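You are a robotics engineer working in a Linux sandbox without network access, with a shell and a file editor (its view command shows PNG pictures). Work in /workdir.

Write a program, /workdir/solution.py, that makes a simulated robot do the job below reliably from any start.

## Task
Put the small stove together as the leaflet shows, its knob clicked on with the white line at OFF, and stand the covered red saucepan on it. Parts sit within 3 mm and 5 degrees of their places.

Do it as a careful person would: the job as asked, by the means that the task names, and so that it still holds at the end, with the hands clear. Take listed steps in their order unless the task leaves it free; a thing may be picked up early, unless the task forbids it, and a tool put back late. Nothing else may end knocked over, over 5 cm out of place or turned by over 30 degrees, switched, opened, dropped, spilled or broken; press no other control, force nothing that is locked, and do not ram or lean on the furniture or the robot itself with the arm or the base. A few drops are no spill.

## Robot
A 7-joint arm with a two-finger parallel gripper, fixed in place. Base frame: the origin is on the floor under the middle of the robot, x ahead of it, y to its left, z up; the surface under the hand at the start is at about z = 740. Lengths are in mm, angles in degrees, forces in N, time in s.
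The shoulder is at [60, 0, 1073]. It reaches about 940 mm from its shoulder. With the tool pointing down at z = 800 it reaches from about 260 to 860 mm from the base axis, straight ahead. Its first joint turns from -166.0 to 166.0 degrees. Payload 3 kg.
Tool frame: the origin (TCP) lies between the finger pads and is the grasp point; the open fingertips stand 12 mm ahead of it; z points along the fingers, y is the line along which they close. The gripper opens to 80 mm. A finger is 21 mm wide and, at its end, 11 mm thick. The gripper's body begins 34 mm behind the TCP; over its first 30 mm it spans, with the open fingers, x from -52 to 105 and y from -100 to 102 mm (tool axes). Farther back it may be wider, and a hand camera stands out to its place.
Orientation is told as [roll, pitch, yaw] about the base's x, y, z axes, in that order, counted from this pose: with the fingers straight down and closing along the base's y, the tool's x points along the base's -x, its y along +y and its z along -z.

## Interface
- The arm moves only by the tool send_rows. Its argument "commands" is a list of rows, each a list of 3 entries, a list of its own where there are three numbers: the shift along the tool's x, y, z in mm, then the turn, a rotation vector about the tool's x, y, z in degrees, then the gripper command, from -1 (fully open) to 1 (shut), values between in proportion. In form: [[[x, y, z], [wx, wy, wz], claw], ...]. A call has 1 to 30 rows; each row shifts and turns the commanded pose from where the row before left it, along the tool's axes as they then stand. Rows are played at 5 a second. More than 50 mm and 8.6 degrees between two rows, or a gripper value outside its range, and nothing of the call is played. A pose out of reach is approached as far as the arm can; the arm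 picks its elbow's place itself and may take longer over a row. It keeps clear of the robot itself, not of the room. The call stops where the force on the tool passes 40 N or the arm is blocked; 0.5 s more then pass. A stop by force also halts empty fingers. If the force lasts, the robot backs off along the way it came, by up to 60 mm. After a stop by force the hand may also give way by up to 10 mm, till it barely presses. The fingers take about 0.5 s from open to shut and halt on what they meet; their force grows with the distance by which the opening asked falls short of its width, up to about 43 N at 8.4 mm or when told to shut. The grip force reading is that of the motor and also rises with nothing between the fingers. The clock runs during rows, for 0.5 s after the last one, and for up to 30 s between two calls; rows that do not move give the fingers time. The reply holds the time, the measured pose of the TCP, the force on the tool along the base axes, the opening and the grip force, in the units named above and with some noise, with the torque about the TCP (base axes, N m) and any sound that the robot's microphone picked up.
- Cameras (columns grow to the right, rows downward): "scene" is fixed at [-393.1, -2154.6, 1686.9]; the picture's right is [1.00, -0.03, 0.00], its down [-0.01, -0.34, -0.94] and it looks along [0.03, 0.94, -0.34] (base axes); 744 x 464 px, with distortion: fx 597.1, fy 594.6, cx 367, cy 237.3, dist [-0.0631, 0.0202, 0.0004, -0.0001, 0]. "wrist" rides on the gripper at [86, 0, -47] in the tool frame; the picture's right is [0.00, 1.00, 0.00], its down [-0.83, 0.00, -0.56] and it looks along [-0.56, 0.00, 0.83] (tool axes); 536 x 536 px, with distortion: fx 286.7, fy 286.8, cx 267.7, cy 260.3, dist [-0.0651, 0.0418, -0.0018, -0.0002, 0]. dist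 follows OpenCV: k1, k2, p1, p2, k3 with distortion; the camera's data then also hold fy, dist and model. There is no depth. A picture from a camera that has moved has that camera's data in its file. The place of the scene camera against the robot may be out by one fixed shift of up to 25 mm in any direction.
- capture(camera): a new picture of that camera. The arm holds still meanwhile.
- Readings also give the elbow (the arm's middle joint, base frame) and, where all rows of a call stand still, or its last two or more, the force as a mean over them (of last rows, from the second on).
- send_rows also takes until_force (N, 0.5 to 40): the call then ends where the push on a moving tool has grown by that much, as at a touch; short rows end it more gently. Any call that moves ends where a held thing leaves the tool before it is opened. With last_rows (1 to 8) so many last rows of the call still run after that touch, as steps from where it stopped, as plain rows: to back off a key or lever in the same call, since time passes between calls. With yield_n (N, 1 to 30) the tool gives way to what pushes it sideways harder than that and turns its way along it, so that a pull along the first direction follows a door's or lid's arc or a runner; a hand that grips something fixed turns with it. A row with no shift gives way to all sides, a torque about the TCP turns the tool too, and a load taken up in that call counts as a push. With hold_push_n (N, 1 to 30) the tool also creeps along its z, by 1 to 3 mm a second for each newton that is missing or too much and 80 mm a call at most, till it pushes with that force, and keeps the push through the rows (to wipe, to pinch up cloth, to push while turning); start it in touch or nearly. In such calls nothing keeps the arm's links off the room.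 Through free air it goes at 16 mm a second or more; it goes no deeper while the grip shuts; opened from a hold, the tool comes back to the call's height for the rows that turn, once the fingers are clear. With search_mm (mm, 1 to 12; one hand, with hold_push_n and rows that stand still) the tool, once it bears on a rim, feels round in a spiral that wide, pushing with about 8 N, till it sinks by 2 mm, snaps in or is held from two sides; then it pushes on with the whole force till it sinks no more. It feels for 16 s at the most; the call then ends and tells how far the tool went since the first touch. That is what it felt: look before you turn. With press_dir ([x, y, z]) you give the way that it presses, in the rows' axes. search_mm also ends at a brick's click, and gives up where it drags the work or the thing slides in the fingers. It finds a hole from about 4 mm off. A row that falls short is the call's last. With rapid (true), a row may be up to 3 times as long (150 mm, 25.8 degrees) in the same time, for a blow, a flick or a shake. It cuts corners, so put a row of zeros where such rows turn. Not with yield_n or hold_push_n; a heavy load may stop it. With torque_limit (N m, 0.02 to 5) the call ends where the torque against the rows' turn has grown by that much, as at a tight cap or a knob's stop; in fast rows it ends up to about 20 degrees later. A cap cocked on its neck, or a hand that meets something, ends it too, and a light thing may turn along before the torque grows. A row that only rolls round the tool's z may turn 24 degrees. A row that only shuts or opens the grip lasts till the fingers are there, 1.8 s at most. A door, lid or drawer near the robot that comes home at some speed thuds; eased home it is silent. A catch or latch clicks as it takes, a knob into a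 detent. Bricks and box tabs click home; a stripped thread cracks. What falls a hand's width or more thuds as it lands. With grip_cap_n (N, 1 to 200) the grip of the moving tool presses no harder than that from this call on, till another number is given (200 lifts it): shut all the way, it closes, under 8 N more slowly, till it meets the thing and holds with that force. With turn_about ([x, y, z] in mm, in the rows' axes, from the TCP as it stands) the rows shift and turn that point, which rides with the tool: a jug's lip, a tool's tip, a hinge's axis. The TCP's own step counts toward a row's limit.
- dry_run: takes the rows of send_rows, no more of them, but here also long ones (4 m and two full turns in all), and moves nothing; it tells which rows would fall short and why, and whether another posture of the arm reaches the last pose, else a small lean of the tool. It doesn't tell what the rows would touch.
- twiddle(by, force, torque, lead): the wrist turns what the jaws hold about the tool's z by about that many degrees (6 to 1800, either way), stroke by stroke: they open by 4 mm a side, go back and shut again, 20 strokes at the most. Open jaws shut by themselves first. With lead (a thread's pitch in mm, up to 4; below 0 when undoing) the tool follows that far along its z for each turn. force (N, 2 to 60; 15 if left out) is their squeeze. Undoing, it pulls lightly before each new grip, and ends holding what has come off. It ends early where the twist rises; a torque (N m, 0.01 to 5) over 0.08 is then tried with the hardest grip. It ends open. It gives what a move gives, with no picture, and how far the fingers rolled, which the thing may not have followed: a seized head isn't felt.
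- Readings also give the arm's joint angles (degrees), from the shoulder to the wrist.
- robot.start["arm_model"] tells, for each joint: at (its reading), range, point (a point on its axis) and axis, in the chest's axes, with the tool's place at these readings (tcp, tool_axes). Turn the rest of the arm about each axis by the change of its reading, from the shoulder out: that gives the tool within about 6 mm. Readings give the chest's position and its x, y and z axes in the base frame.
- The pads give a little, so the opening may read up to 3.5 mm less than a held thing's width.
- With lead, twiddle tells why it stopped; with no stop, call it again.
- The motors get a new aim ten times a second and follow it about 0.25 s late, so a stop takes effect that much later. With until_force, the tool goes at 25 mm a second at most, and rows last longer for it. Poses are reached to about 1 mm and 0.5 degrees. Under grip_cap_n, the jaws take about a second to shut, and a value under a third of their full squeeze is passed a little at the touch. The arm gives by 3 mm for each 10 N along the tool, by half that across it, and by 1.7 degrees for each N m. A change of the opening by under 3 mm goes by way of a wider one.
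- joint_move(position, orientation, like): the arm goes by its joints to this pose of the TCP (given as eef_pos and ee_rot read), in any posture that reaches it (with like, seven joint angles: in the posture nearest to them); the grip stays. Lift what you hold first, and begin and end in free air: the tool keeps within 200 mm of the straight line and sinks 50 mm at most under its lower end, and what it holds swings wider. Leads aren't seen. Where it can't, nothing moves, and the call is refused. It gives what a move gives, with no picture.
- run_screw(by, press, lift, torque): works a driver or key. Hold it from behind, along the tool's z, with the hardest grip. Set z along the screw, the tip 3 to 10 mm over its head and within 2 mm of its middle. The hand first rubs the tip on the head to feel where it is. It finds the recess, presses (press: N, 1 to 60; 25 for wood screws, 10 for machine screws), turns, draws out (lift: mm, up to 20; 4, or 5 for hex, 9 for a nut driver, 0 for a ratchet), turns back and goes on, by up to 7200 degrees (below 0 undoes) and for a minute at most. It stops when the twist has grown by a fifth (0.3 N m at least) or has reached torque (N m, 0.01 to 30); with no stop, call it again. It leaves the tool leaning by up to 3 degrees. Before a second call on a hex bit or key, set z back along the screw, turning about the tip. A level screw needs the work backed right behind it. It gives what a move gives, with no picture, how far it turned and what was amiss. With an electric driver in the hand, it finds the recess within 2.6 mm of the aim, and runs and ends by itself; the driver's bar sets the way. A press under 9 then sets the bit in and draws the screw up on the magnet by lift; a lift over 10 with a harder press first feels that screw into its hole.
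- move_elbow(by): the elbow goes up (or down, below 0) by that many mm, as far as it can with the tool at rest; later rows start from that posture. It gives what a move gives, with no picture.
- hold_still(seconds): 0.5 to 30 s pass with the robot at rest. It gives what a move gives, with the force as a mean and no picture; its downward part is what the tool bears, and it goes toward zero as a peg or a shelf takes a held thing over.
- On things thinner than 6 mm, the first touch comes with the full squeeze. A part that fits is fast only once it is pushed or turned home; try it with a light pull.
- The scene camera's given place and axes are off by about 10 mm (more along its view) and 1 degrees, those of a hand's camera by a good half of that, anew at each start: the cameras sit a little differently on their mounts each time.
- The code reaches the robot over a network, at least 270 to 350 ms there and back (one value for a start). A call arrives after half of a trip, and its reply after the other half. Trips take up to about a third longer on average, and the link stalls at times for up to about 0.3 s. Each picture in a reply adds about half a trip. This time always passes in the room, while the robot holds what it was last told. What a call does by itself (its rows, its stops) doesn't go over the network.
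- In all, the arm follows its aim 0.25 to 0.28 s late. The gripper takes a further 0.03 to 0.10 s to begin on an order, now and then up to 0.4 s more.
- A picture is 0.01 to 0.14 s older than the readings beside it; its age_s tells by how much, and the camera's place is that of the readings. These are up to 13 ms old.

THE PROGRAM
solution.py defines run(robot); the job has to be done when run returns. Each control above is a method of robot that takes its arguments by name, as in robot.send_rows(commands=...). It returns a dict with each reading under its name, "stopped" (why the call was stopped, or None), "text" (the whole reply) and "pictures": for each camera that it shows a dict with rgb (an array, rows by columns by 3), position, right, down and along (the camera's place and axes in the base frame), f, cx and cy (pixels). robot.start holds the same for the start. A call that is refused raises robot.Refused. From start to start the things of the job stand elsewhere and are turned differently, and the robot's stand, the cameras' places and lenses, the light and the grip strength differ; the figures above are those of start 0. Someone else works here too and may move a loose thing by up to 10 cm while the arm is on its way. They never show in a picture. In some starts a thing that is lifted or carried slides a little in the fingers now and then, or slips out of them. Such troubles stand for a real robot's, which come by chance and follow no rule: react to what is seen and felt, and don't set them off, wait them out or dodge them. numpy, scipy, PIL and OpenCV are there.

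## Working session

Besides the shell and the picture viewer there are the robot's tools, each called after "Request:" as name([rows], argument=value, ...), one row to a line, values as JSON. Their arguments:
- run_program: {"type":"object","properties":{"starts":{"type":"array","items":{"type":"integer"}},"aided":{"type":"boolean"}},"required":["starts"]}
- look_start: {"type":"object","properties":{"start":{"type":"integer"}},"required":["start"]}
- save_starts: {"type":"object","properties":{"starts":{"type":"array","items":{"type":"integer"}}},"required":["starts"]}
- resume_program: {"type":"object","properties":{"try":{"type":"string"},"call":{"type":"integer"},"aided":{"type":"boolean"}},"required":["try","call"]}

Start 0 reads:
time: 0.0
eef_pos: [387.2, 137.1, 1100.4]
ee_rot: [0.0, 0.0, 0.1]
contact_force: [0.8, 0.5, 0.4]
moment: [0.03, -0.03, 0.02]
grip_width: 80.0
gripper_force: 0.0
joint angles: [27.1, -36.3, -3.9, 148.5, -2.5, 67.8, 24.9]
elbow: [-46.7, -60.2, 1376.2]
chest position: [0.1, -0.0, 1072.9]
chest axes: [[1.0, 0.0004, 0.0], [-0.0004, 1.0, 0.0], [0.0, 0.0, 1.0]]
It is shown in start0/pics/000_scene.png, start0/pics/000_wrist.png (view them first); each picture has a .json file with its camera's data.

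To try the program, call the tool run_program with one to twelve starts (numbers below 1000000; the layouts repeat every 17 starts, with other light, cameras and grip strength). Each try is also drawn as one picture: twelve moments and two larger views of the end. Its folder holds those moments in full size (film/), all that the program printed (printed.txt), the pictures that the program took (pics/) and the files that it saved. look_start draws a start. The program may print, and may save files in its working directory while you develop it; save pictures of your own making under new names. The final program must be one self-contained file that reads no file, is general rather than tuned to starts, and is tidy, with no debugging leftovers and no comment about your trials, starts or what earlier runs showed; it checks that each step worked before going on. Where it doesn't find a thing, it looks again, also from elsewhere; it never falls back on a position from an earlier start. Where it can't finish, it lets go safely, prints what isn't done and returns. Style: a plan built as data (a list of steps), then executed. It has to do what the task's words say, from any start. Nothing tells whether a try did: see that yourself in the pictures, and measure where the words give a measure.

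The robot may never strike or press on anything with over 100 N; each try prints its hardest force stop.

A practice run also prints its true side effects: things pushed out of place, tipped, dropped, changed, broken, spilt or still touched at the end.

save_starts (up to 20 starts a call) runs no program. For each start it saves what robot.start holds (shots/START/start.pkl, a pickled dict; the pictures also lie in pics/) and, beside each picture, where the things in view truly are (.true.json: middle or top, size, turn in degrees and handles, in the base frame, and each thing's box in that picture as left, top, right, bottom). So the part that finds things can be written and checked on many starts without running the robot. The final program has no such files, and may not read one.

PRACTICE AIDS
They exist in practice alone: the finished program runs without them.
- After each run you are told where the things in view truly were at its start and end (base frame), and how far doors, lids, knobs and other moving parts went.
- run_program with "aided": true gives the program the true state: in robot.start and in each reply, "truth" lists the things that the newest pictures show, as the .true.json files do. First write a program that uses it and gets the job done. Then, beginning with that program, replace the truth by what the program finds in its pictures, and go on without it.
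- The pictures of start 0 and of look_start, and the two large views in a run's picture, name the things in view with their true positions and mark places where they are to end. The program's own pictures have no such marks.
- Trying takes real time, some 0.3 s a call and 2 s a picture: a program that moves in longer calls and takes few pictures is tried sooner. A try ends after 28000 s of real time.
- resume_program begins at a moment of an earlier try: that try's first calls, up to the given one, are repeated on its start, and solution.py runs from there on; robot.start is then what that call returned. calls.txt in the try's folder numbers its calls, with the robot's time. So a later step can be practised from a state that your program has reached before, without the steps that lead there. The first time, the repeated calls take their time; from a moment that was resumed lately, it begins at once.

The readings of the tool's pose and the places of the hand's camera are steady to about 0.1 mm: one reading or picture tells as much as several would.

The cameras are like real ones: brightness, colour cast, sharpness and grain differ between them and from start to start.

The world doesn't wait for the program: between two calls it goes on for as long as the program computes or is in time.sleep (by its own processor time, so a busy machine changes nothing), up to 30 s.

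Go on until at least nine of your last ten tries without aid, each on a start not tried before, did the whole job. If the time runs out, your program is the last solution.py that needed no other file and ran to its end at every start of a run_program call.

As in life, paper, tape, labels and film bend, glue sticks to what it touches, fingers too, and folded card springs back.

```bash
cd /workdir; ls -laR . | head -50; cat start0/pics/*.json; nproc; free -g; python3 -c "import cv2, scipy, numpy; print(cv2.__version__, scipy.__version__, numpy.__version__)"; pip list 2>/dev/null
```

```text
.:
total 16
drwxr-xr-x  4 agent agent 4096 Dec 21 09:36 .
drwxr-xr-x 22 root  root  4096 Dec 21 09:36 ..
drwxr-xr-x  2 agent agent 4096 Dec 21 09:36 pics
drwxr-xr-x  3 agent agent 4096 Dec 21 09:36 start0

./pics:
total 8
drwxr-xr-x 2 agent agent 4096 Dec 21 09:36 .
drwxr-xr-x 4 agent agent 4096 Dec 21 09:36 ..

./start0:
total 12
drwxr-xr-x 3 agent agent 4096 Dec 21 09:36 .
drwxr-xr-x 4 agent agent 4096 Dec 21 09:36 ..
drwxr-xr-x 2 agent agent 4096 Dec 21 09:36 pics

./start0/pics:
total 780
drwxr-xr-x 2 agent agent   4096 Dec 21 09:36 .
drwxr-xr-x 3 agent agent   4096 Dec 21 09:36 ..
-rw-r--r-- 1 agent agent    278 Jan  1  1970 000_scene.json
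-rw-r--r-- 1 agent agent 419512 Jan  1  1970 000_scene.png
-rw-r--r-- 1 agent agent    273 Jan  1  1970 000_wrist.json
-rw-r--r-- 1 agent agent 356920 Jan  1  1970 000_wrist.png
{"position": [-393.1, -2154.6, 1686.9], "right": [0.9995, -0.0329, 0.0], "down": [-0.0113, -0.3444, -0.9388], "along": [0.0309, 0.9383, -0.3446], "f": 597.1, "cx": 367.0, "cy": 237.3, "fy": 594.6, "dist": [-0.0631, 0.0202, 0.0004, -0.0001, 0], "model": "radial", "age_s": 0.083}{"position": [301.3, 136.5, 1147.5], "right": [0.0001, 1.0, 0.0008], "down": [0.8273, -0.0004, 0.5617], "along": [0.5617, 0.0006, -0.8273], "f": 286.7, "cx": 267.7, "cy": 260.3, "fy": 286.8, "dist": [-0.0651, 0.0418, -0.0018, -0.0002, 0], "model": "radial", "age_s": 0.043}2
               total        used        free      shared  buff/cache   available
Mem:               3           0           3           0           0           3
Swap:              0           0           0
4.12.0 1.16.1 2.3.5
```

View /workdir/start0/pics/000_scene.png

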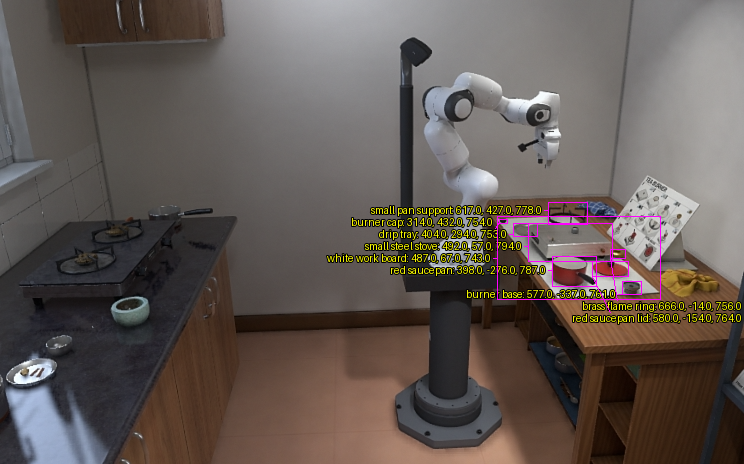

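View /workdir/start0/pics/000_wrist.png

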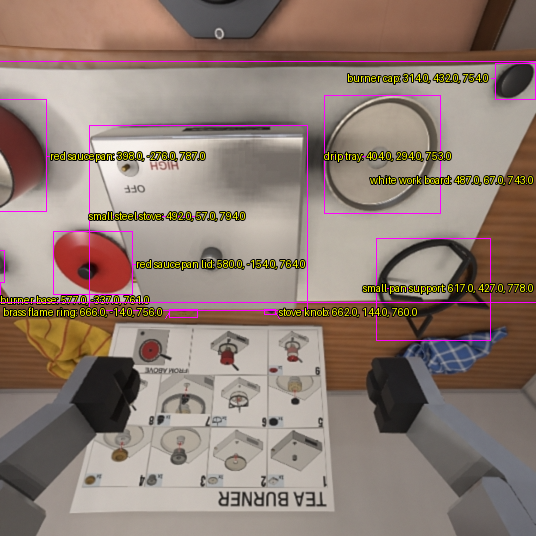

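Request:
save_starts(starts=[0,1,2,3,4,5,6,7,8,9,10,11,12,13,14,15,16])

```text
shots/0: start.pkl, pics/000_scene.true.json, pics/000_wrist.true.json
shots/1: start.pkl, pics/000_scene.true.json, pics/000_wrist.true.json
shots/2: start.pkl, pics/000_scene.true.json, pics/000_wrist.true.json
shots/3: start.pkl, pics/000_scene.true.json, pics/000_wrist.true.json
shots/4: start.pkl, pics/000_scene.true.json, pics/000_wrist.true.json
shots/5: start.pkl, pics/000_scene.true.json, pics/000_wrist.true.json
shots/6: start.pkl, pics/000_scene.true.json, pics/000_wrist.true.json
shots/7: start.pkl, pics/000_scene.true.json, pics/000_wrist.true.json
shots/8: start.pkl, pics/000_scene.true.json, pics/000_wrist.true.json
shots/9: start.pkl, pics/000_scene.true.json, pics/000_wrist.true.json
shots/10: start.pkl, pics/000_scene.true.json, pics/000_wrist.true.json
shots/11: start.pkl, pics/000_scene.true.json, pics/000_wrist.true.json
shots/12: start.pkl, pics/000_scene.true.json, pics/000_wrist.true.json
shots/13: start.pkl, pics/000_scene.true.json, pics/000_wrist.true.json
shots/14: start.pkl, pics/000_scene.true.json, pics/000_wrist.true.json
shots/15: start.pkl, pics/000_scene.true.json, pics/000_wrist.true.json
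shots/16: start.pkl, pics/000_scene.true.json, pics/000_wrist.true.json
```

```bash
cd /workdir; ls -R shots/0; cat shots/0/pics/*.true.json; python3 -c "
import pickle
d=pickle.load(open('shots/0/start.pkl','rb'))
for k,v in d.items():
    if k=='pictures':
        for c,p in v.items(): print(c,{a:(b if a!='rgb' else b.shape) for a,b in p.items()})
    else: print(k,v)
"
```

```text
shots/0:
pics
start.pkl

shots/0/pics:
000_scene.json
000_scene.png
000_scene.true.json
000_wrist.json
000_wrist.png
000_wrist.true.json
{"time_s": 0.0, "things": [{"name": "small steel stove", "centre": [492.0, 57.0, 794.0], "size": [260.0, 260.0, 97.0], "yaw": -89.0, "tilt": 0, "foot_top_z": [746.0, 843.0], "box": [528, 223, 612, 261]}, {"name": "drip tray", "centre": [404.0, 294.0, 753.0], "size": [152.0, 152.0, 14.0], "yaw": 91.0, "tilt": 0, "foot_top_z": [746.0, 760.0], "box": [513, 223, 537, 236]}, {"name": "burner base", "centre": [577.0, -337.0, 761.0], "size": [58.0, 58.0, 30.0], "yaw": -137.0, "tilt": 0, "foot_top_z": [746.0, 776.0], "box": [622, 281, 641, 294]}, {"name": "brass flame ring", "centre": [666.0, -14.0, 756.0], "size": [58.0, 57.0, 20.0], "yaw": -180.0, "tilt": 0, "foot_top_z": [746.0, 766.0], "box": [610, 249, 625, 258]}, {"name": "burner cap", "centre": [314.0, 432.0, 754.0], "size": [33.0, 33.0, 16.0], "yaw": 64.0, "tilt": 0, "foot_top_z": [746.0, 762.0], "box": [499, 219, 507, 223]}, {"name": "small pan support", "centre": [617.0, 427.0, 778.0], "size": [170.0, 170.0, 64.0], "yaw": 127.0, "tilt": 0, "foot_top_z": [746.0, 810.0], "box": [548, 202, 587, 224]}, {"name": "red saucepan", "centre": [398.0, -276.0, 787.0], "size": [238.0, 122.0, 81.0], "yaw": -84.0, "tilt": 0, "foot_top_z": [746.0, 827.0], "box": [552, 256, 596, 286]}, {"name": "red saucepan lid", "centre":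 [580.0, -154.0, 764.0], "size": [128.0, 128.0, 37.0], "yaw": 91.0, "tilt": 0, "foot_top_z": [746.0, 783.0], "box": [592, 261, 628, 276]}, {"name": "stove knob", "centre": [662.0, 144.0, 760.0], "size": [32.0, 32.0, 28.0], "yaw": 139.0, "tilt": 0, "foot_top_z": [746.0, 774.0]}, {"name": "white work board", "centre": [487.0, 67.0, 743.0], "size": [840.0, 370.0, 6.0], "yaw": -89.0, "tilt": 0, "foot_top_z": [740.0, 746.0], "box": [497, 216, 660, 299]}]}{"time_s": 0.0, "things": [{"name": "small steel stove", "centre": [492.0, 57.0, 794.0], "size": [260.0, 260.0, 97.0], "yaw": -89.0, "tilt": 0, "foot_top_z": [746.0, 843.0], "box": [89, 125, 307, 310]}, {"name": "drip tray", "centre": [404.0, 294.0, 753.0], "size": [152.0, 152.0, 14.0], "yaw": 91.0, "tilt": 0, "foot_top_z": [746.0, 760.0], "box": [324, 95, 440, 213]}, {"name": "burner base", "centre": [577.0, -337.0, 761.0], "size": [58.0, 58.0, 30.0], "yaw": -137.0, "tilt": 0, "foot_top_z": [746.0, 776.0], "box": [-11, 250, 4, 282]}, {"name": "brass flame ring", "centre": [666.0, -14.0, 756.0], "size": [58.0, 57.0, 20.0], "yaw": -180.0, "tilt": 0, "foot_top_z": [746.0, 766.0], "box": [169, 309, 197, 317]}, {"name": "burner cap", "centre": [314.0, 432.0, 754.0], "size": [33.0, 33.0, 16.0], "yaw": 64.0, "tilt": 0, "foot_top_z": [746.0, 762.0], "box": [495, 63, 535, 99]}, {"name": "small pan support", "centre": [617.0, 427.0, 778.0], "size": [170.0, 170.0, 64.0], "yaw": 127.0, "tilt": 0, "foot_top_z": [746.0, 810.0], "box": [376, 238, 490, 340]}, {"name": "red saucepan", "centre": [398.0, -276.0, 787.0], "size": [238.0, 122.0, 81.0], "yaw": -84.0, "tilt": 0, "foot_top_z": [746.0, 827.0], "box": [-14, 99, 46, 211]}, {"name": "red saucepan lid", "centre": [580.0, -154.0, 764.0], "size": [128.0, 128.0, 37.0], "yaw": 91.0, "tilt":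 0, "foot_top_z": [746.0, 783.0], "box": [53, 231, 132, 294]}, {"name": "stove knob", "centre": [662.0, 144.0, 760.0], "size": [32.0, 32.0, 28.0], "yaw": 139.0, "tilt": 0, "foot_top_z": [746.0, 774.0], "box": [264, 309, 275, 314]}, {"name": "white work board", "centre": [487.0, 67.0, 743.0], "size": [840.0, 370.0, 6.0], "yaw": -89.0, "tilt": 0, "foot_top_z": [740.0, 746.0], "box": [-17, 61, 552, 302]}]}stopped None
text time: 0.0
eef_pos: [387.2, 137.1, 1100.4]
ee_rot: [0.0, 0.0, 0.1]
contact_force: [0.8, 0.5, 0.4]
moment: [0.03, -0.03, 0.02]
grip_width: 80.0
gripper_force: 0.0
joint angles: [27.1, -36.3, -3.9, 148.5, -2.5, 67.8, 24.9]
elbow: [-46.7, -60.2, 1376.2]
chest position: [0.1, -0.0, 1072.9]
chest axes: [[1.0, 0.0004, 0.0], [-0.0004, 1.0, 0.0], [0.0, 0.0, 1.0]]
time 0.0
eef_pos [387.2, 137.1, 1100.4]
ee_rot [0.0, 0.0, 0.1]
contact_force [0.8, 0.5, 0.4]
moment [0.03, -0.03, 0.02]
grip_width 80.0
gripper_force 0.0
joint angles [27.1, -36.3, -3.9, 148.5, -2.5, 67.8, 24.9]
elbow [-46.7, -60.2, 1376.2]
chest position [0.1, -0.0, 1072.9]
chest axes [[1.0, 0.0004, 0.0], [-0.0004, 1.0, 0.0], [0.0, 0.0, 1.0]]
scene {'position': array([ -393.1, -2154.6,  1686.9]), 'right': array([ 0.9995, -0.0329,  0.    ]), 'down': array([-0.0113, -0.3444, -0.9388]), 'along': array([ 0.0309,  0.9383, -0.3446]), 'f': 597.1, 'cx': 367.0, 'cy': 237.3, 'fy': 594.6, 'dist': array([-0.0631,  0.0202,  0.0004, -0.0001,  0.    ]), 'model': 'radial', 'age_s': 0.083, 'rgb': (464, 744, 3)}
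wrist {'position': array([ 301.3,  136.5, 1147.5]), 'right': array([1.e-04, 1.e+00, 8.e-04]), 'down': array([ 8.273e-01, -4.000e-04,  5.617e-01]), 'along': array([ 5.617e-01,  6.000e-04, -8.273e-01]), 'f': 286.7, 'cx': 267.7, 'cy': 260.3, 'fy': 286.8, 'dist': array([-0.0651,  0.0418, -0.0018, -0.0002,  0.    ]), 'model': 'radial', 'age_s': 0.043, 'rgb': (536, 536, 3)}
arm_model {'at': [27.11, -36.29, -3.89, 148.49, -2.49, 67.76, 24.89], 'range': [[-164.0, 164.0], [-99.0, 99.0], [-164.0, 164.0], [6.0, 174.0], [-164.0, 164.0], [-33.0, 179.0], [-209.0, 119.0]], 'point': [[60.0, 0.0, 0.0], [60.0, 0.0, 0.0], [-106.5, -85.2, 254.7], [-44.9, -60.0, 303.4], [307.3, 99.7, 234.4], [307.3, 99.7, 234.4], [387.1, 136.7, 127.4]], 'axis': [[0.0, 0.0, 1.0], [-0.4558, 0.8901, 0.0], [-0.5268, -0.2697, 0.8061], [-0.406, 0.913, 0.0402], [0.8394, 0.39, -0.3785], [-0.4213, 0.9069, 0.0], [-0.0001, 0.0, -1.0]], 'slides': [False, False, False, False, False, False, False], 'tcp': [387.1, 136.7, 27.4], 'tool_axes': [[-1.0, -0.0005, 0.0001], [-0.0006, 1.0, 0.0], [-0.0001, 0.0, -1.0]]}
```

```bash
cd /workdir; python3 -c "
import json,pickle
for s in range(17):
    t={x['name']:x for x in json.load(open(f'shots/{s}/pics/000_scene.true.json'))['things']}
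    t.update({x['name']:x for x in json.load(open(f'shots/{s}/pics/000_wrist.true.json'))['things']})
    d=pickle.load(open(f'shots/{s}/start.pkl','rb'))
    print(s,d['eef_pos'],d['ee_rot'],d['joint angles'], d['pictures']['scene']['position'])
    for n,x in t.items(): print('    ',n,x['centre'],x['size'],x['yaw'],x['tilt'],x['foot_top_z'],{k:v for k,v in x.items() if k not in('name','centre','size','yaw','tilt','foot_top_z','box')})
" > all_truth.txt; head -80 all_truth.txt
python3 -c "
import pickle,numpy as np,cv2
ims=[pickle.load(open(f'shots/{s}/start.pkl','rb'))['pictures']['wrist']['rgb'] for s in range(17)]
ims.append(ims[0]*0)
for k in range(3):
    m=np.vstack([np.hstack(ims[k*6+r*3:k*6+r*3+3]) for r in range(2)])
    cv2.imwrite(f'pics/w{k}.png',m[:,:,::-1])
"
```

```text
0 [387.2, 137.1, 1100.4] [0.0, 0.0, 0.1] [27.1, -36.3, -3.9, 148.5, -2.5, 67.8, 24.9] [ -393.1 -2154.6  1686.9]
     small steel stove [492.0, 57.0, 794.0] [260.0, 260.0, 97.0] -89.0 0 [746.0, 843.0] {}
     drip tray [404.0, 294.0, 753.0] [152.0, 152.0, 14.0] 91.0 0 [746.0, 760.0] {}
     burner base [577.0, -337.0, 761.0] [58.0, 58.0, 30.0] -137.0 0 [746.0, 776.0] {}
     brass flame ring [666.0, -14.0, 756.0] [58.0, 57.0, 20.0] -180.0 0 [746.0, 766.0] {}
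     burner cap [314.0, 432.0, 754.0] [33.0, 33.0, 16.0] 64.0 0 [746.0, 762.0] {}
     small pan support [617.0, 427.0, 778.0] [170.0, 170.0, 64.0] 127.0 0 [746.0, 810.0] {}
     red saucepan [398.0, -276.0, 787.0] [238.0, 122.0, 81.0] -84.0 0 [746.0, 827.0] {}
     red saucepan lid [580.0, -154.0, 764.0] [128.0, 128.0, 37.0] 91.0 0 [746.0, 783.0] {}
     stove knob [662.0, 144.0, 760.0] [32.0, 32.0, 28.0] 139.0 0 [746.0, 774.0] {}
     white work board [487.0, 67.0, 743.0] [840.0, 370.0, 6.0] -89.0 0 [740.0, 746.0] {}
1 [410.3, -259.4, 1108.2] [0.0, 0.0, 0.0] [-6.4, -23.8, -27.1, 135.0, -11.5, 66.9, -26.9] [ -512.2 -1547.   1239.7]
     small steel stove [637.0, 8.0, 794.0] [260.0, 260.0, 97.0] -90.0 0 [746.0, 843.0] {}
     drip tray [552.0, 246.0, 753.0] [152.0, 152.0, 14.0] 90.0 0 [746.0, 760.0] {}
     burner base [664.0, -409.0, 760.0] [58.0, 58.0, 30.0] -67.0 14 [736.0, 783.0] {}
     brass flame ring [781.0, -363.0, 756.0] [58.0, 57.0, 20.0] 9.0 0 [746.0, 766.0] {}
     small pan support [722.0, 345.0, 778.0] [170.0, 170.0, 64.0] 100.0 0 [746.0, 810.0] {}
     red saucepan [552.0, -259.0, 787.0] [238.0, 122.0, 81.0] -90.0 0 [746.0, 827.0] {}
     red saucepan lid [722.0, -204.0, 764.0] [128.0, 128.0, 37.0] 90.0 0 [746.0, 783.0] {}
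2 [297.1, 472.0, 1063.9] [0.0, 0.0, 0.0] [63.2, -2.8, 0.1, 123.0, 0.0, 59.8, 63.3] [  430.3 -1850.5  1705.5]
     small steel stove [303.0, 385.0, 794.0] [260.0, 260.0, 97.0] -45.0 0 [746.0, 843.0] {}
     drip tray [6.0, 517.0, 753.0] [152.0, 152.0, 14.0] 30.0 0 [746.0, 760.0] {}
     burner base [690.0, 178.0, 759.0] [58.0, 58.0, 30.0] 28.0 12 [737.0, 782.0] {}
     brass flame ring [667.0, 281.0, 755.0] [58.0, 57.0, 20.0] 62.0 15 [737.0, 774.0] {}
     burner cap [288.0, 609.0, 754.0] [33.0, 33.0, 16.0] -136.0 0 [746.0, 762.0] {}
     small pan support [140.0, 752.0, 777.0] [170.0, 170.0, 64.0] -54.0 4 [738.0, 817.0] {}
     red saucepan [432.0, 136.0, 787.0] [238.0, 122.0, 81.0] -45.0 0 [746.0, 827.0] {}
     red saucepan lid [513.0, 296.0, 764.0] [128.0, 128.0, 37.0] 135.0 0 [746.0, 783.0] {}
     stove knob [197.0, 525.0, 760.0] [32.0, 32.0, 28.0] -83.0 0 [746.0, 774.0] {}
     white work board [293.0, 389.0, 743.0] [840.0, 370.0, 6.0] -45.0 0 [740.0, 746.0] {}
     leaflet [518.0, 642.0, 873.0] [420.0, 193.0, 265.0] -47.0 0 [740.0, 1005.0] {}
3 [373.2, 417.2, 1072.0] [0.0, 0.0, 0.0] [52.7, -4.4, 0.5, 123.6, 0.0, 60.8, 53.1] [ 1128.8 -1067.1  1434.6]
     small steel stove [482.0, 429.0, 794.0] [260.0, 260.0, 97.0] -46.0 0 [746.0, 843.0] {}
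     drip tray [254.0, 540.0, 753.0] [152.0, 152.0, 14.0] 134.0 0 [746.0, 760.0] {}
     burner base [799.0, 156.0, 760.0] [58.0, 58.0, 30.0] -143.0 14 [737.0, 782.0] {}
     brass flame ring [712.0, 481.0, 753.0] [58.0, 57.0, 20.0] 126.0 8 [739.0, 768.0] {}
     small pan support [335.0, 757.0, 778.0] [170.0, 170.0, 64.0] 138.0 0 [746.0, 810.0] {}
     red saucepan [608.0, 179.0, 787.0] [238.0, 122.0, 81.0] -46.0 0 [746.0, 827.0] {}
     red saucepan lid [737.0, 326.0, 764.0] [128.0, 128.0, 37.0] -144.0 0 [746.0, 783.0] {}
     stove knob [467.0, 700.0, 760.0] [32.0, 32.0, 28.0] -141.0 0 [746.0, 774.0] {}
     white work board [471.0, 433.0, 743.0] [840.0, 370.0, 6.0] -46.0 0 [740.0, 746.0] {}
4 [370.4, 419.7, 1053.1] [0.0, 0.0, 0.0] [53.3, -3.2, 0.2, 125.2, 0.0, 58.1, 53.5] [  788.5 -1260.2  1395.6]
     small steel stove [341.0, 416.0, 794.0] [260.0, 260.0, 97.0] -44.0 0 [746.0, 843.0] {}
     drip tray [111.0, 520.0, 753.0] [152.0, 152.0, 14.0] 136.0 0 [746.0, 760.0] {}
     burner base [723.0, 282.0, 761.0] [58.0, 58.0, 30.0] -17.0 0 [746.0, 776.0] {}
     brass flame ring [730.0, 143.0, 750.0] [58.0, 57.0, 20.0] 96.0 0 [740.0, 760.0] {}
     small pan support [130.0, 771.0, 778.0] [170.0, 170.0, 64.0] 57.0 1 [744.0, 812.0] {}
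     red saucepan [473.0, 169.0, 787.0] [238.0, 122.0, 81.0] -44.0 0 [746.0, 827.0] {}
     red saucepan lid [552.0, 329.0, 764.0] [128.0, 128.0, 37.0] 136.0 0 [746.0, 783.0] {}
     stove knob [330.0, 690.0, 758.0] [32.0, 32.0, 28.0] -148.0 16 [739.0, 777.0] {}
     white work board [330.0, 419.0, 743.0] [840.0, 370.0, 6.0] -44.0 0 [740.0, 746.0] {}
     leaflet [558.0, 695.0, 873.0] [420.0, 193.0, 265.0] -45.0 0 [740.0, 1005.0] {}
5 [437.3, 210.2, 1051.3] [0.0, 0.0, 0.0] [27.5, -18.7, 1.5, 141.7, 0.6, 56.9, 28.7] [ 973.1 -997.2 1564.9]
     small steel stove [418.0, 506.0, 794.0] [260.0, 260.0, 97.0] -48.0 0 [746.0, 843.0] {}
     drip tray [196.0, 627.0, 753.0] [152.0, 152.0, 14.0] 132.0 0 [746.0, 760.0] {}
     burner base [684.0, 277.0, 761.0] [58.0, 58.0, 30.0] 132.0 0 [746.0, 776.0] {}
     brass flame ring [765.0, 319.0, 756.0] [58.0, 57.0, 20.0] 6.0 0 [746.0, 766.0] {}
     small pan support [256.0, 814.0, 778.0] [170.0, 170.0, 64.0] 142.0 0 [746.0, 810.0] {}
     red saucepan [533.0, 251.0, 787.0] [238.0, 122.0, 81.0] -48.0 0 [746.0, 827.0] {}
     red saucepan lid [623.0, 405.0, 764.0] [128.0, 128.0, 37.0] 132.0 0 [746.0, 783.0] {}
     white work board [408.0, 510.0, 743.0] [840.0, 370.0, 6.0] -48.0 0 [740.0, 746.0] {}
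6 [361.1, -245.8, 1125.3] [0.0, 0.0, 0.1] [-28.5, -30.7, -9.3, 140.5, -5.0, 70.0, -34.8] [  163.9 -1354.6  1266.8]
     small steel stove [537.0, 108.0, 794.0] [260.0, 260.0, 97.0] -90.0 0 [746.0, 843.0] {}
     drip tray [427.0, 344.0, 753.0] [152.0, 152.0, 14.0] -76.0 0 [746.0, 760.0] {}
     burner base [589.0, -317.0, 759.0] [58.0, 58.0, 30.0] 169.0 10 [738.0, 779.0] {}
     brass flame ring [709.0, -267.0, 756.0] [58.0, 57.0, 20.0] 33.0 0 [746.0, 766.0] {}
     small pan support [644.0, 464.0, 778.0] [170.0, 170.0, 64.0] 176.0 0 [746.0, 810.0] {}
     red saucepan [452.0, -159.0, 787.0] [238.0, 122.0, 81.0] -90.0 0 [746.0, 827.0] {}
     red saucepan lid [597.0, -103.0, 764.0] [128.0, 128.0, 37.0] -91.0 0 [746.0, 783.0] {}
     stove knob [728.0, 218.0, 758.0] [32.0, 32.0, 28.0] -135.0 15 [738.0, 777.0] {}
7 [391.9, -114.8, 1029.1] [0.0, 0.0, 0.0] [-18.2, -32.6, -0.9, 156.8, -0.6, 55.8, -18.7] [ -708.9 -1503.7  1406.1]
     small steel stove [592.0, -42.0, 794.0] [260.0, 260.0, 97.0] -90.0 0 [746.0, 843.0] {}
     drip tray [506.0, 196.0, 753.0] [152.0, 152.0, 14.0] 90.0 0 [746.0, 760.0] {}
     burner base [755.0, -468.0, 758.0] [58.0, 58.0, 30.0] -60.0 10 [737.0, 780.0] {}
     brass flame ring [671.0, -441.0, 756.0] [58.0, 57.0, 20.0] 6.0 0 [746.0, 766.0] {}
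     small pan support [599.0, 403.0, 777.0] [170.0, 170.0, 64.0] 78.0 4 [739.0, 815.0] {}
     red saucepan [525.0, -309.0, 787.0] [238.0, 122.0, 81.0] -94.0 0 [746.0, 827.0] {}
     red saucepan lid [677.0, -254.0, 764.0] [128.0, 128.0, 37.0] 90.0 0 [746.0, 783.0] {}
     stove knob [624.0, 239.0, 760.0] [32.0, 32.0, 28.0] -164.0 0 [746.0, 774.0] {}
     white work board [587.0, -32.0, 743.0] [840.0, 370.0, 6.0] -90.0 0 [740.0, 746.0] {}
```

View /workdir/pics/w0.png

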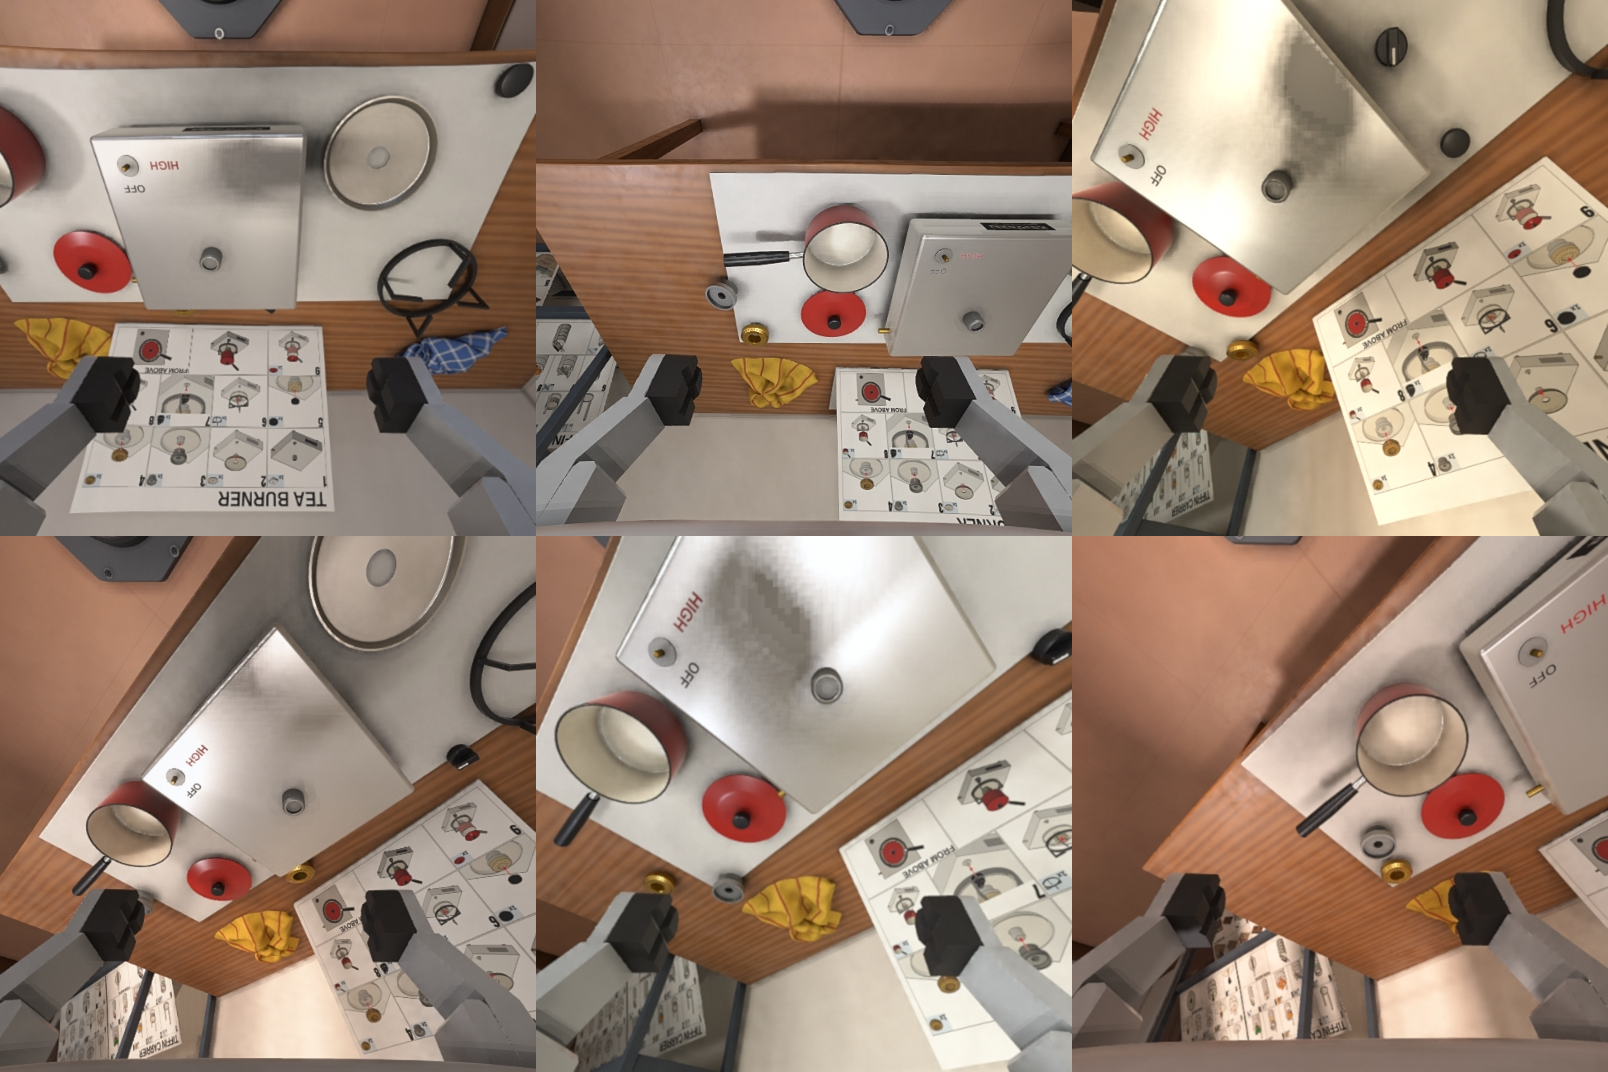

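View /workdir/pics/w1.png

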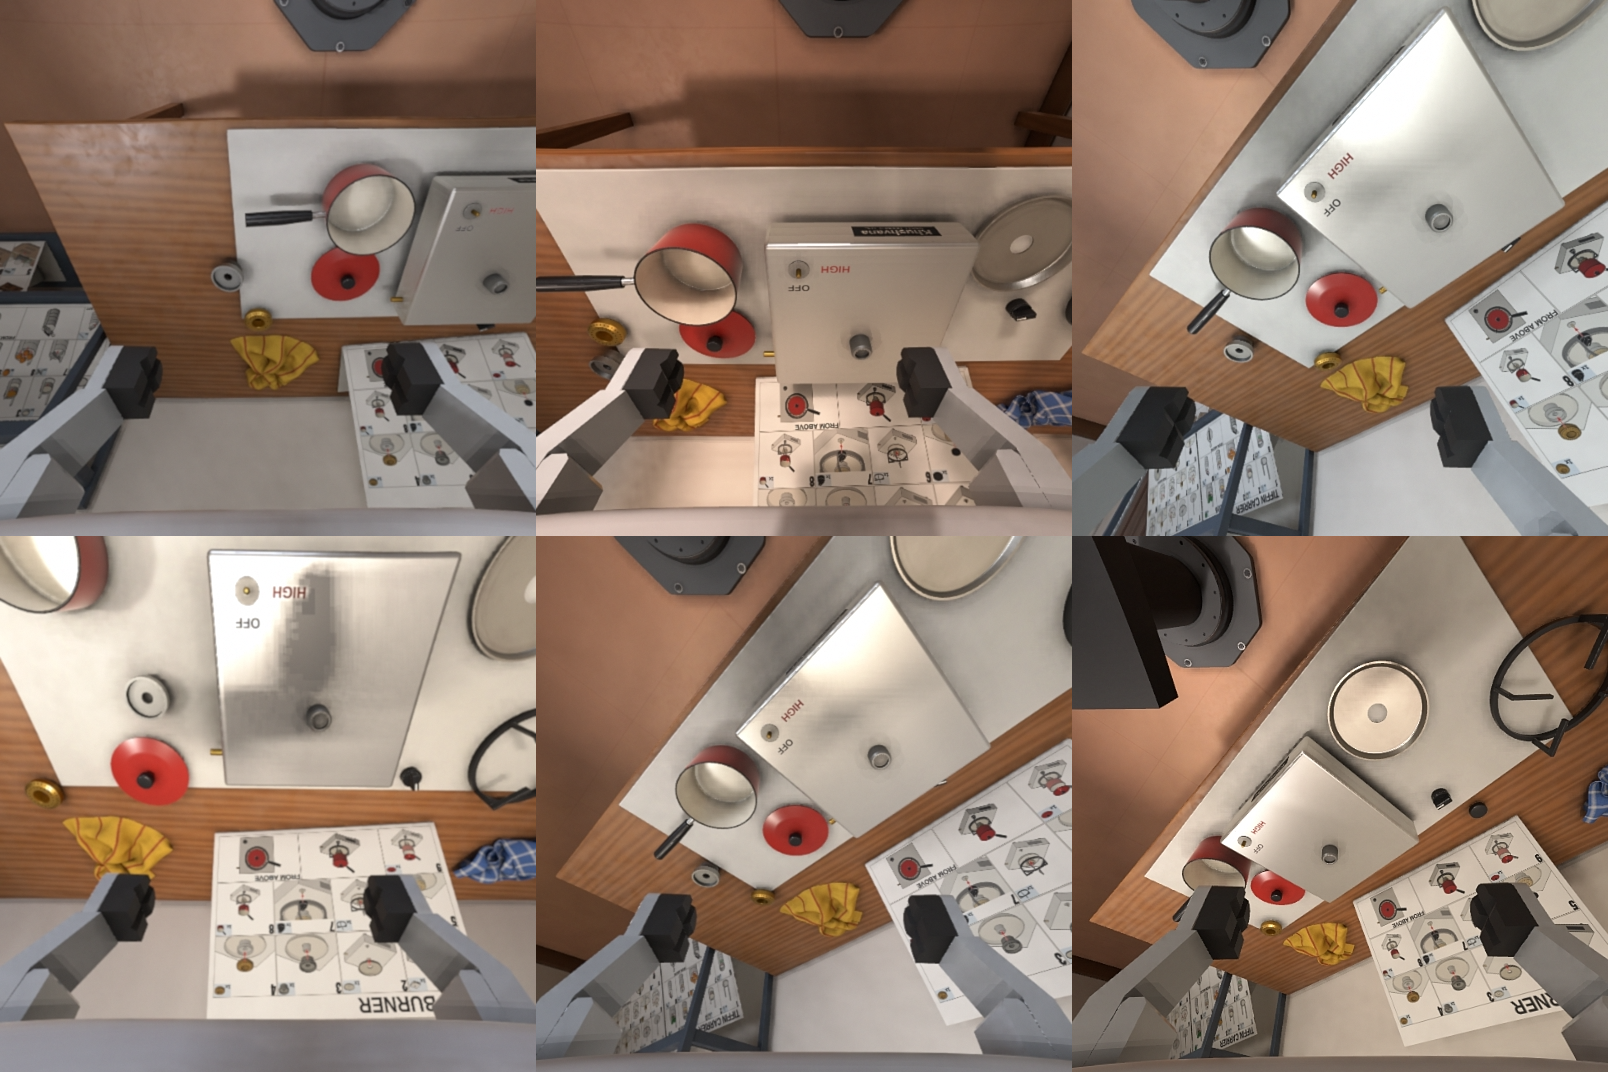

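View /workdir/pics/w2.png

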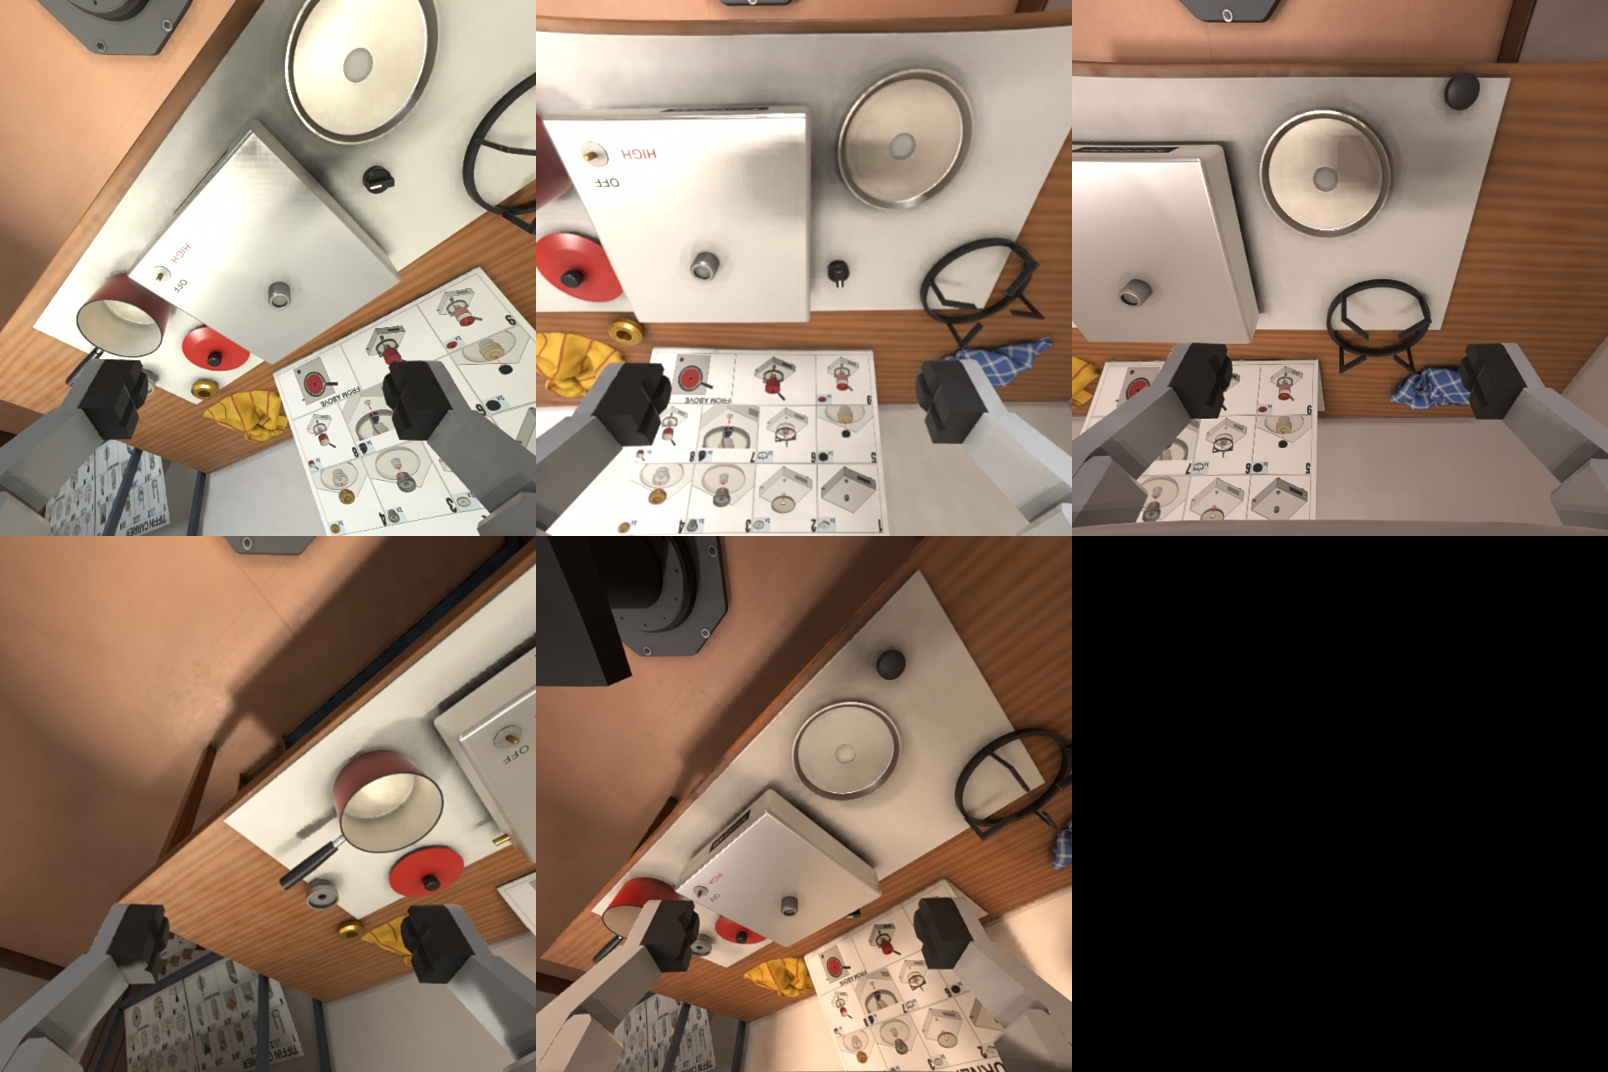

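```bash
cd /workdir; tail -n +81 all_truth.txt | sed 's/\.0//g; s/ {}//'
```

```text
8 [322.1, 363, 1095.7] [0, 0, 0] [71, -19.1, -15.5, 134.6, -5.6, 64, 58.7] [1127.1 -717.8 1476.2]
     small steel stove [369, 464, 794] [260, 260, 97] -45 0 [746, 843]
     drip tray [140, 572, 753] [152, 152, 14] 135 0 [746, 760]
     burner base [704, 167, 755] [58, 58, 30] -135 0 [740, 770]
     brass flame ring [747, 344, 756] [58, 57, 20] -71 16 [736, 776]
     burner cap [-5, 588, 754] [33, 33, 16] 4 0 [746, 762]
     small pan support [80, 806, 777] [170, 170, 64] 70 3 [738, 816]
     red saucepan [498, 215, 787] [238, 122, 81] -45 0 [746, 827]
     red saucepan lid [579, 374, 764] [128, 128, 37] 135 0 [746, 783]
     stove knob [450, 629, 760] [32, 32, 28] -121 0 [746, 774]
     white work board [358, 467, 743] [840, 370, 6] -45 0 [740, 746]
9 [476, -88.4, 1104.4] [0, 0, 0] [-10.5, -22.8, -1.4, 137.4, -0.6, 65.4, -11.5] [  128.  -1452.2  1555.8]
     small steel stove [477, -35, 794] [260, 260, 97] -91 0 [746, 843]
     drip tray [374, 232, 753] [152, 152, 14] -167 0 [746, 760]
     burner base [496, -249, 761] [58, 58, 30] -85 0 [746, 776]
     brass flame ring [667, -479, 750] [58, 57, 20] -22 0 [740, 760]
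     burner cap [300, 390, 754] [33, 33, 16] -134 0 [746, 762]
     small pan support [595, 334, 778] [170, 170, 64] 88 0 [746, 810]
     red saucepan [349, -378, 787] [238, 122, 81] -78 0 [746, 827]
     red saucepan lid [623, -278, 764] [128, 128, 37] 73 0 [746, 783]
     stove knob [627, 154, 760] [32, 32, 28] -74 0 [746, 774]
     white work board [472, -25, 743] [840, 370, 6] -91 0 [740, 746]
10 [343.6, 342.5, 1121.6] [0, 0, 0] [49.6, -19.9, 0.7, 132.2, 0.2, 67.7, 50.2] [ 1537.  -2237.3  1858.5]
     small steel stove [409, 421, 794] [260, 260, 97] -45 0 [746, 843]
     drip tray [168, 511, 753] [152, 152, 14] 45 0 [746, 760]
     burner base [741, 136, 755] [58, 58, 30] 85 0 [740, 770]
     brass flame ring [824, 252, 754] [58, 57, 20] -91 12 [737, 772]
     small pan support [223, 752, 778] [170, 170, 64] -175 0 [746, 810]
     red saucepan [538, 172, 787] [238, 122, 81] -45 0 [746, 827]
     red saucepan lid [619, 331, 764] [128, 128, 37] 135 0 [746, 783]
     stove knob [496, 568, 760] [32, 32, 28] 22 0 [746, 774]
     white work board [399, 424, 743] [840, 370, 6] -45 0 [740, 746]
11 [115.2, 503.9, 1130.8] [0, 0, 0] [74.5, -9.4, 8.7, 120.2, 1.5, 69.1, 82.6] [  587.3 -1414.   1432.1]
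     small steel stove [383, 453, 794] [260, 260, 97] -43 0 [746, 843]
     drip tray [173, 555, 753] [152, 152, 14] -47 0 [746, 760]
     burner base [715, 186, 759] [58, 58, 30] -25 11 [737, 780]
     brass flame ring [752, 307, 756] [58, 57, 20] 72 0 [746, 766]
     burner cap [362, 760, 748] [33, 33, 16] -138 0 [740, 756]
     small pan support [132, 807, 778] [170, 170, 64] 46 0 [746, 810]
     red saucepan [520, 208, 787] [238, 122, 81] -43 0 [746, 827]
     red saucepan lid [584, 349, 764] [128, 128, 37] 133 0 [746, 783]
     stove knob [328, 681, 760] [32, 32, 28] -138 0 [746, 774]
12 [346.5, 439.6, 1058.4] [0, 0, 0] [56.8, -3.1, 0.1, 124.2, 0, 58.9, 56.9] [  958.4 -1636.1  1663.7]
     small steel stove [489, 432, 794] [260, 260, 97] -43 0 [746, 843]
     drip tray [258, 533, 753] [152, 152, 14] 137 0 [746, 760]
     burner base [795, 186, 761] [58, 58, 30] 41 0 [746, 776]
     brass flame ring [831, 312, 756] [58, 57, 20] 164 0 [746, 766]
     small pan support [336, 767, 778] [170, 170, 64] 129 0 [746, 810]
     red saucepan [625, 186, 787] [238, 122, 81] -43 0 [746, 827]
     red saucepan lid [702, 348, 764] [128, 128, 37] 137 0 [746, 783]
     stove knob [376, 577, 760] [32, 32, 28] -165 0 [746, 774]
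     white work board [479, 435, 743] [840, 370, 6] -43 0 [740, 746]
13 [454, 126.8, 1053.1] [0, 0, 0] [15.7, -22.1, 2, 144.6, 0.9, 57.5, 17.1] [  -16.9 -1441.4  1505.2]
     small steel stove [537, 8, 794] [260, 260, 97] -90 0 [746, 843]
     drip tray [452, 246, 753] [152, 152, 14] 90 0 [746, 760]
     burner base [569, -430, 755] [58, 58, 30] 30 0 [740, 770]
     brass flame ring [761, -189, 750] [58, 57, 20] -3 0 [740, 760]
     burner cap [414, 479, 748] [33, 33, 16] 158 0 [740, 756]
     small pan support [661, 401, 777] [170, 170, 64] -149 4 [738, 816]
     red saucepan [452, -259, 787] [238, 122, 81] -90 0 [746, 827]
     red saucepan lid [622, -204, 764] [128, 128, 37] 90 0 [746, 783]
     stove knob [628, 181, 760] [32, 32, 28] -84 0 [746, 774]
     white work board [532, 18, 743] [840, 370, 6] -90 0 [740, 746]
14 [421.1, 316.5, 1036.4] [0, 0, 0] [41.1, -9.1, 0.1, 134.5, 0, 54.7, 41.2] [  -55.4 -1423.6  1540.4]
     small steel stove [537, 58, 794] [260, 260, 97] -90 0 [746, 843]
     drip tray [452, 296, 753] [152, 152, 14] 90 0 [746, 760]
     burner base [539, -401, 755] [58, 58, 30] -71 0 [740, 770]
     brass flame ring [639, -378, 750] [58, 57, 20] 170 0 [740, 760]
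     burner cap [359, 436, 754] [33, 33, 16] 151 0 [746, 762]
     small pan support [689, 376, 778] [170, 170, 64] 179 0 [746, 810]
     red saucepan [452, -209, 787] [238, 122, 81] -90 0 [746, 827]
     red saucepan lid [622, -154, 764] [128, 128, 37] 90 0 [746, 783]
     stove knob [748, 74, 754] [32, 32, 28] -21 0 [740, 768]
     white work board [532, 68, 743] [840, 370, 6] -90 0 [740, 746]
15 [431, 1, 1041.3] [0, 0, 0] [0.9, -29.5, -0.7, 152.5, -0.4, 57, 0.5] [ 1370.3 -1427.5  1326.6]
     small steel stove [469, 356, 794] [260, 260, 97] -45 0 [746, 843]
     drip tray [194, 473, 753] [152, 152, 14] -168 0 [746, 760]
     burner base [776, 99, 761] [58, 58, 30] -178 0 [746, 776]
     brass flame ring [920, 182, 750] [58, 57, 20] 153 0 [740, 760]
     small pan support [267, 734, 777] [170, 170, 64] -18 3 [738, 816]
     red saucepan [597, 107, 787] [238, 122, 81] -45 0 [746, 827]
     red saucepan lid [733, 280, 764] [128, 128, 37] -166 0 [746, 783]
     stove knob [563, 575, 754] [32, 32, 28] -47 0 [740, 768]
16 [169.4, 464.4, 1069.3] [0, 0, 0] [76.2, -11.8, 0.5, 132.2, 0.1, 59.6, 76.6] [ 1353.5 -1191.   1668.6]
     small steel stove [485, 416, 794] [260, 260, 97] -45 0 [746, 843]
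     drip tray [257, 525, 753] [152, 152, 14] 135 0 [746, 760]
     burner base [748, 217, 761] [58, 58, 30] -50 0 [746, 776]
     brass flame ring [816, 128, 750] [58, 57, 20] 121 0 [740, 760]
     burner cap [138, 569, 754] [33, 33, 16] 163 0 [746, 762]
     small pan support [305, 787, 777] [170, 170, 64] 93 3 [740, 814]
     red saucepan [617, 108, 787] [238, 122, 81] -45 0 [746, 827]
     red saucepan lid [694, 325, 764] [128, 128, 37] 135 0 [746, 783]
     stove knob [625, 570, 754] [32, 32, 28] -174 0 [740, 768]
     white work board [474, 419, 743] [840, 370, 6] -45 0 [740, 746]
```

```bash
mkdir -p /workdir/dev; cd /workdir; cat > dev/base.py <<'EOF'
import numpy as np, cv2, pickle, time
from scipy.spatial.transform import Rotation as Rot
R0=np.diag([-1.,1.,-1.])
def rot_of(rpy): return Rot.from_euler('xyz',rpy,degrees=True).as_matrix()@R0
def rpy_of(R): return Rot.from_matrix(R@R0).as_euler('xyz',degrees=True)
class Arm:
    def __init__(s,robot):
        s.r=robot; s.take(robot.start); s.claw=-1 if robot.start['grip_width']>70 else 1; s.n=0
    def take(s,rep):
        s.last=rep; s.p=np.array(rep['eef_pos'],float); s.R=rot_of(rep['ee_rot']); return rep
    def rows(s,p,R,step=40,ang=8,claw=None):
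        claw=s.claw if claw is None else claw
        d=np.array(p,float)-s.p; rv=Rot.from_matrix(s.R.T@R).as_rotvec()
        n=int(max(1,np.ceil(np.linalg.norm(d)/step),np.ceil(np.degrees(np.linalg.norm(rv))/ang)))
        out=[];Rc=s.R
        for i in range(n):
            out.append([list(map(float,Rc.T@d/n)),list(map(float,np.degrees(rv)/n)),float(claw)])
            Rc=Rc@Rot.from_rotvec(rv/n).as_matrix()
        return out
    def go(s,p,R=None,step=40,ang=8,**kw):
        R=s.R if R is None else R
        rows=s.rows(p,R,step,ang)
        for i in range(0,len(rows),30):
            rep=s.take(s.r.send_rows(commands=rows[i:i+30],**kw))
            if rep['stopped']: break
        print('go',np.round(p,1),'->',s.p,rep['ee_rot'],'F',rep['contact_force'],'w',rep['grip_width'],rep['stopped'],list(rep.get('pictures',{})))
        return rep
    def grip(s,w,**kw):
        s.claw=float(np.clip(1-w/40,-1,1))
        rep=s.take(s.r.send_rows(commands=[[[0,0,0],[0,0,0],s.claw]],**kw))
        print('grip',w,rep['grip_width'],rep['gripper_force'],rep['contact_force'],rep['stopped'])
        return rep
    def snap(s,name):
        rep=s.take(s.r.capture(camera='wrist'))
        pickle.dump(rep,open(name+'.pkl','wb'))
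        return rep
def Rz(a): return Rot.from_euler('z',a,degrees=True).as_matrix()
def Ry(a): return Rot.from_euler('y',a,degrees=True).as_matrix()
CAM=np.array([86,0,-47.])
def view(cam,head,tilt):
    """camera at cam, looking `tilt` degrees off straight down toward heading head"""
    R=Rz(head)@Ry(-(tilt-34.2))@R0
    return np.array(cam,float)-R@CAM,R
EOF
cat dev/base.py > solution.py; cat >> solution.py <<'EOF'
def run(robot):
    a=Arm(robot)
    r=a.go(a.p+[0,0,1]); print(r['text']); print(r.keys())
    k=0
    for cam,t in [((560,85,1060),60),((640,190,1040),62),((640,-20,1040),62),((630,190,990),70),((630,-20,990),70),((630,85,990),70)]:
        a.go(*view(cam,0,t)); a.snap(f'leaf{k}'); k+=1
    a.go(*view((500,85,1200),0,20))
    for cam,t in [((480,60,1200),0),((480,300,1150),0),((480,-250,1150),0)]:
        a.go(*view(cam,0,t)); r=a.snap(f'leaf{k}'); k+=1
    print(r['text'])
EOF
```

```text
(no output)
```

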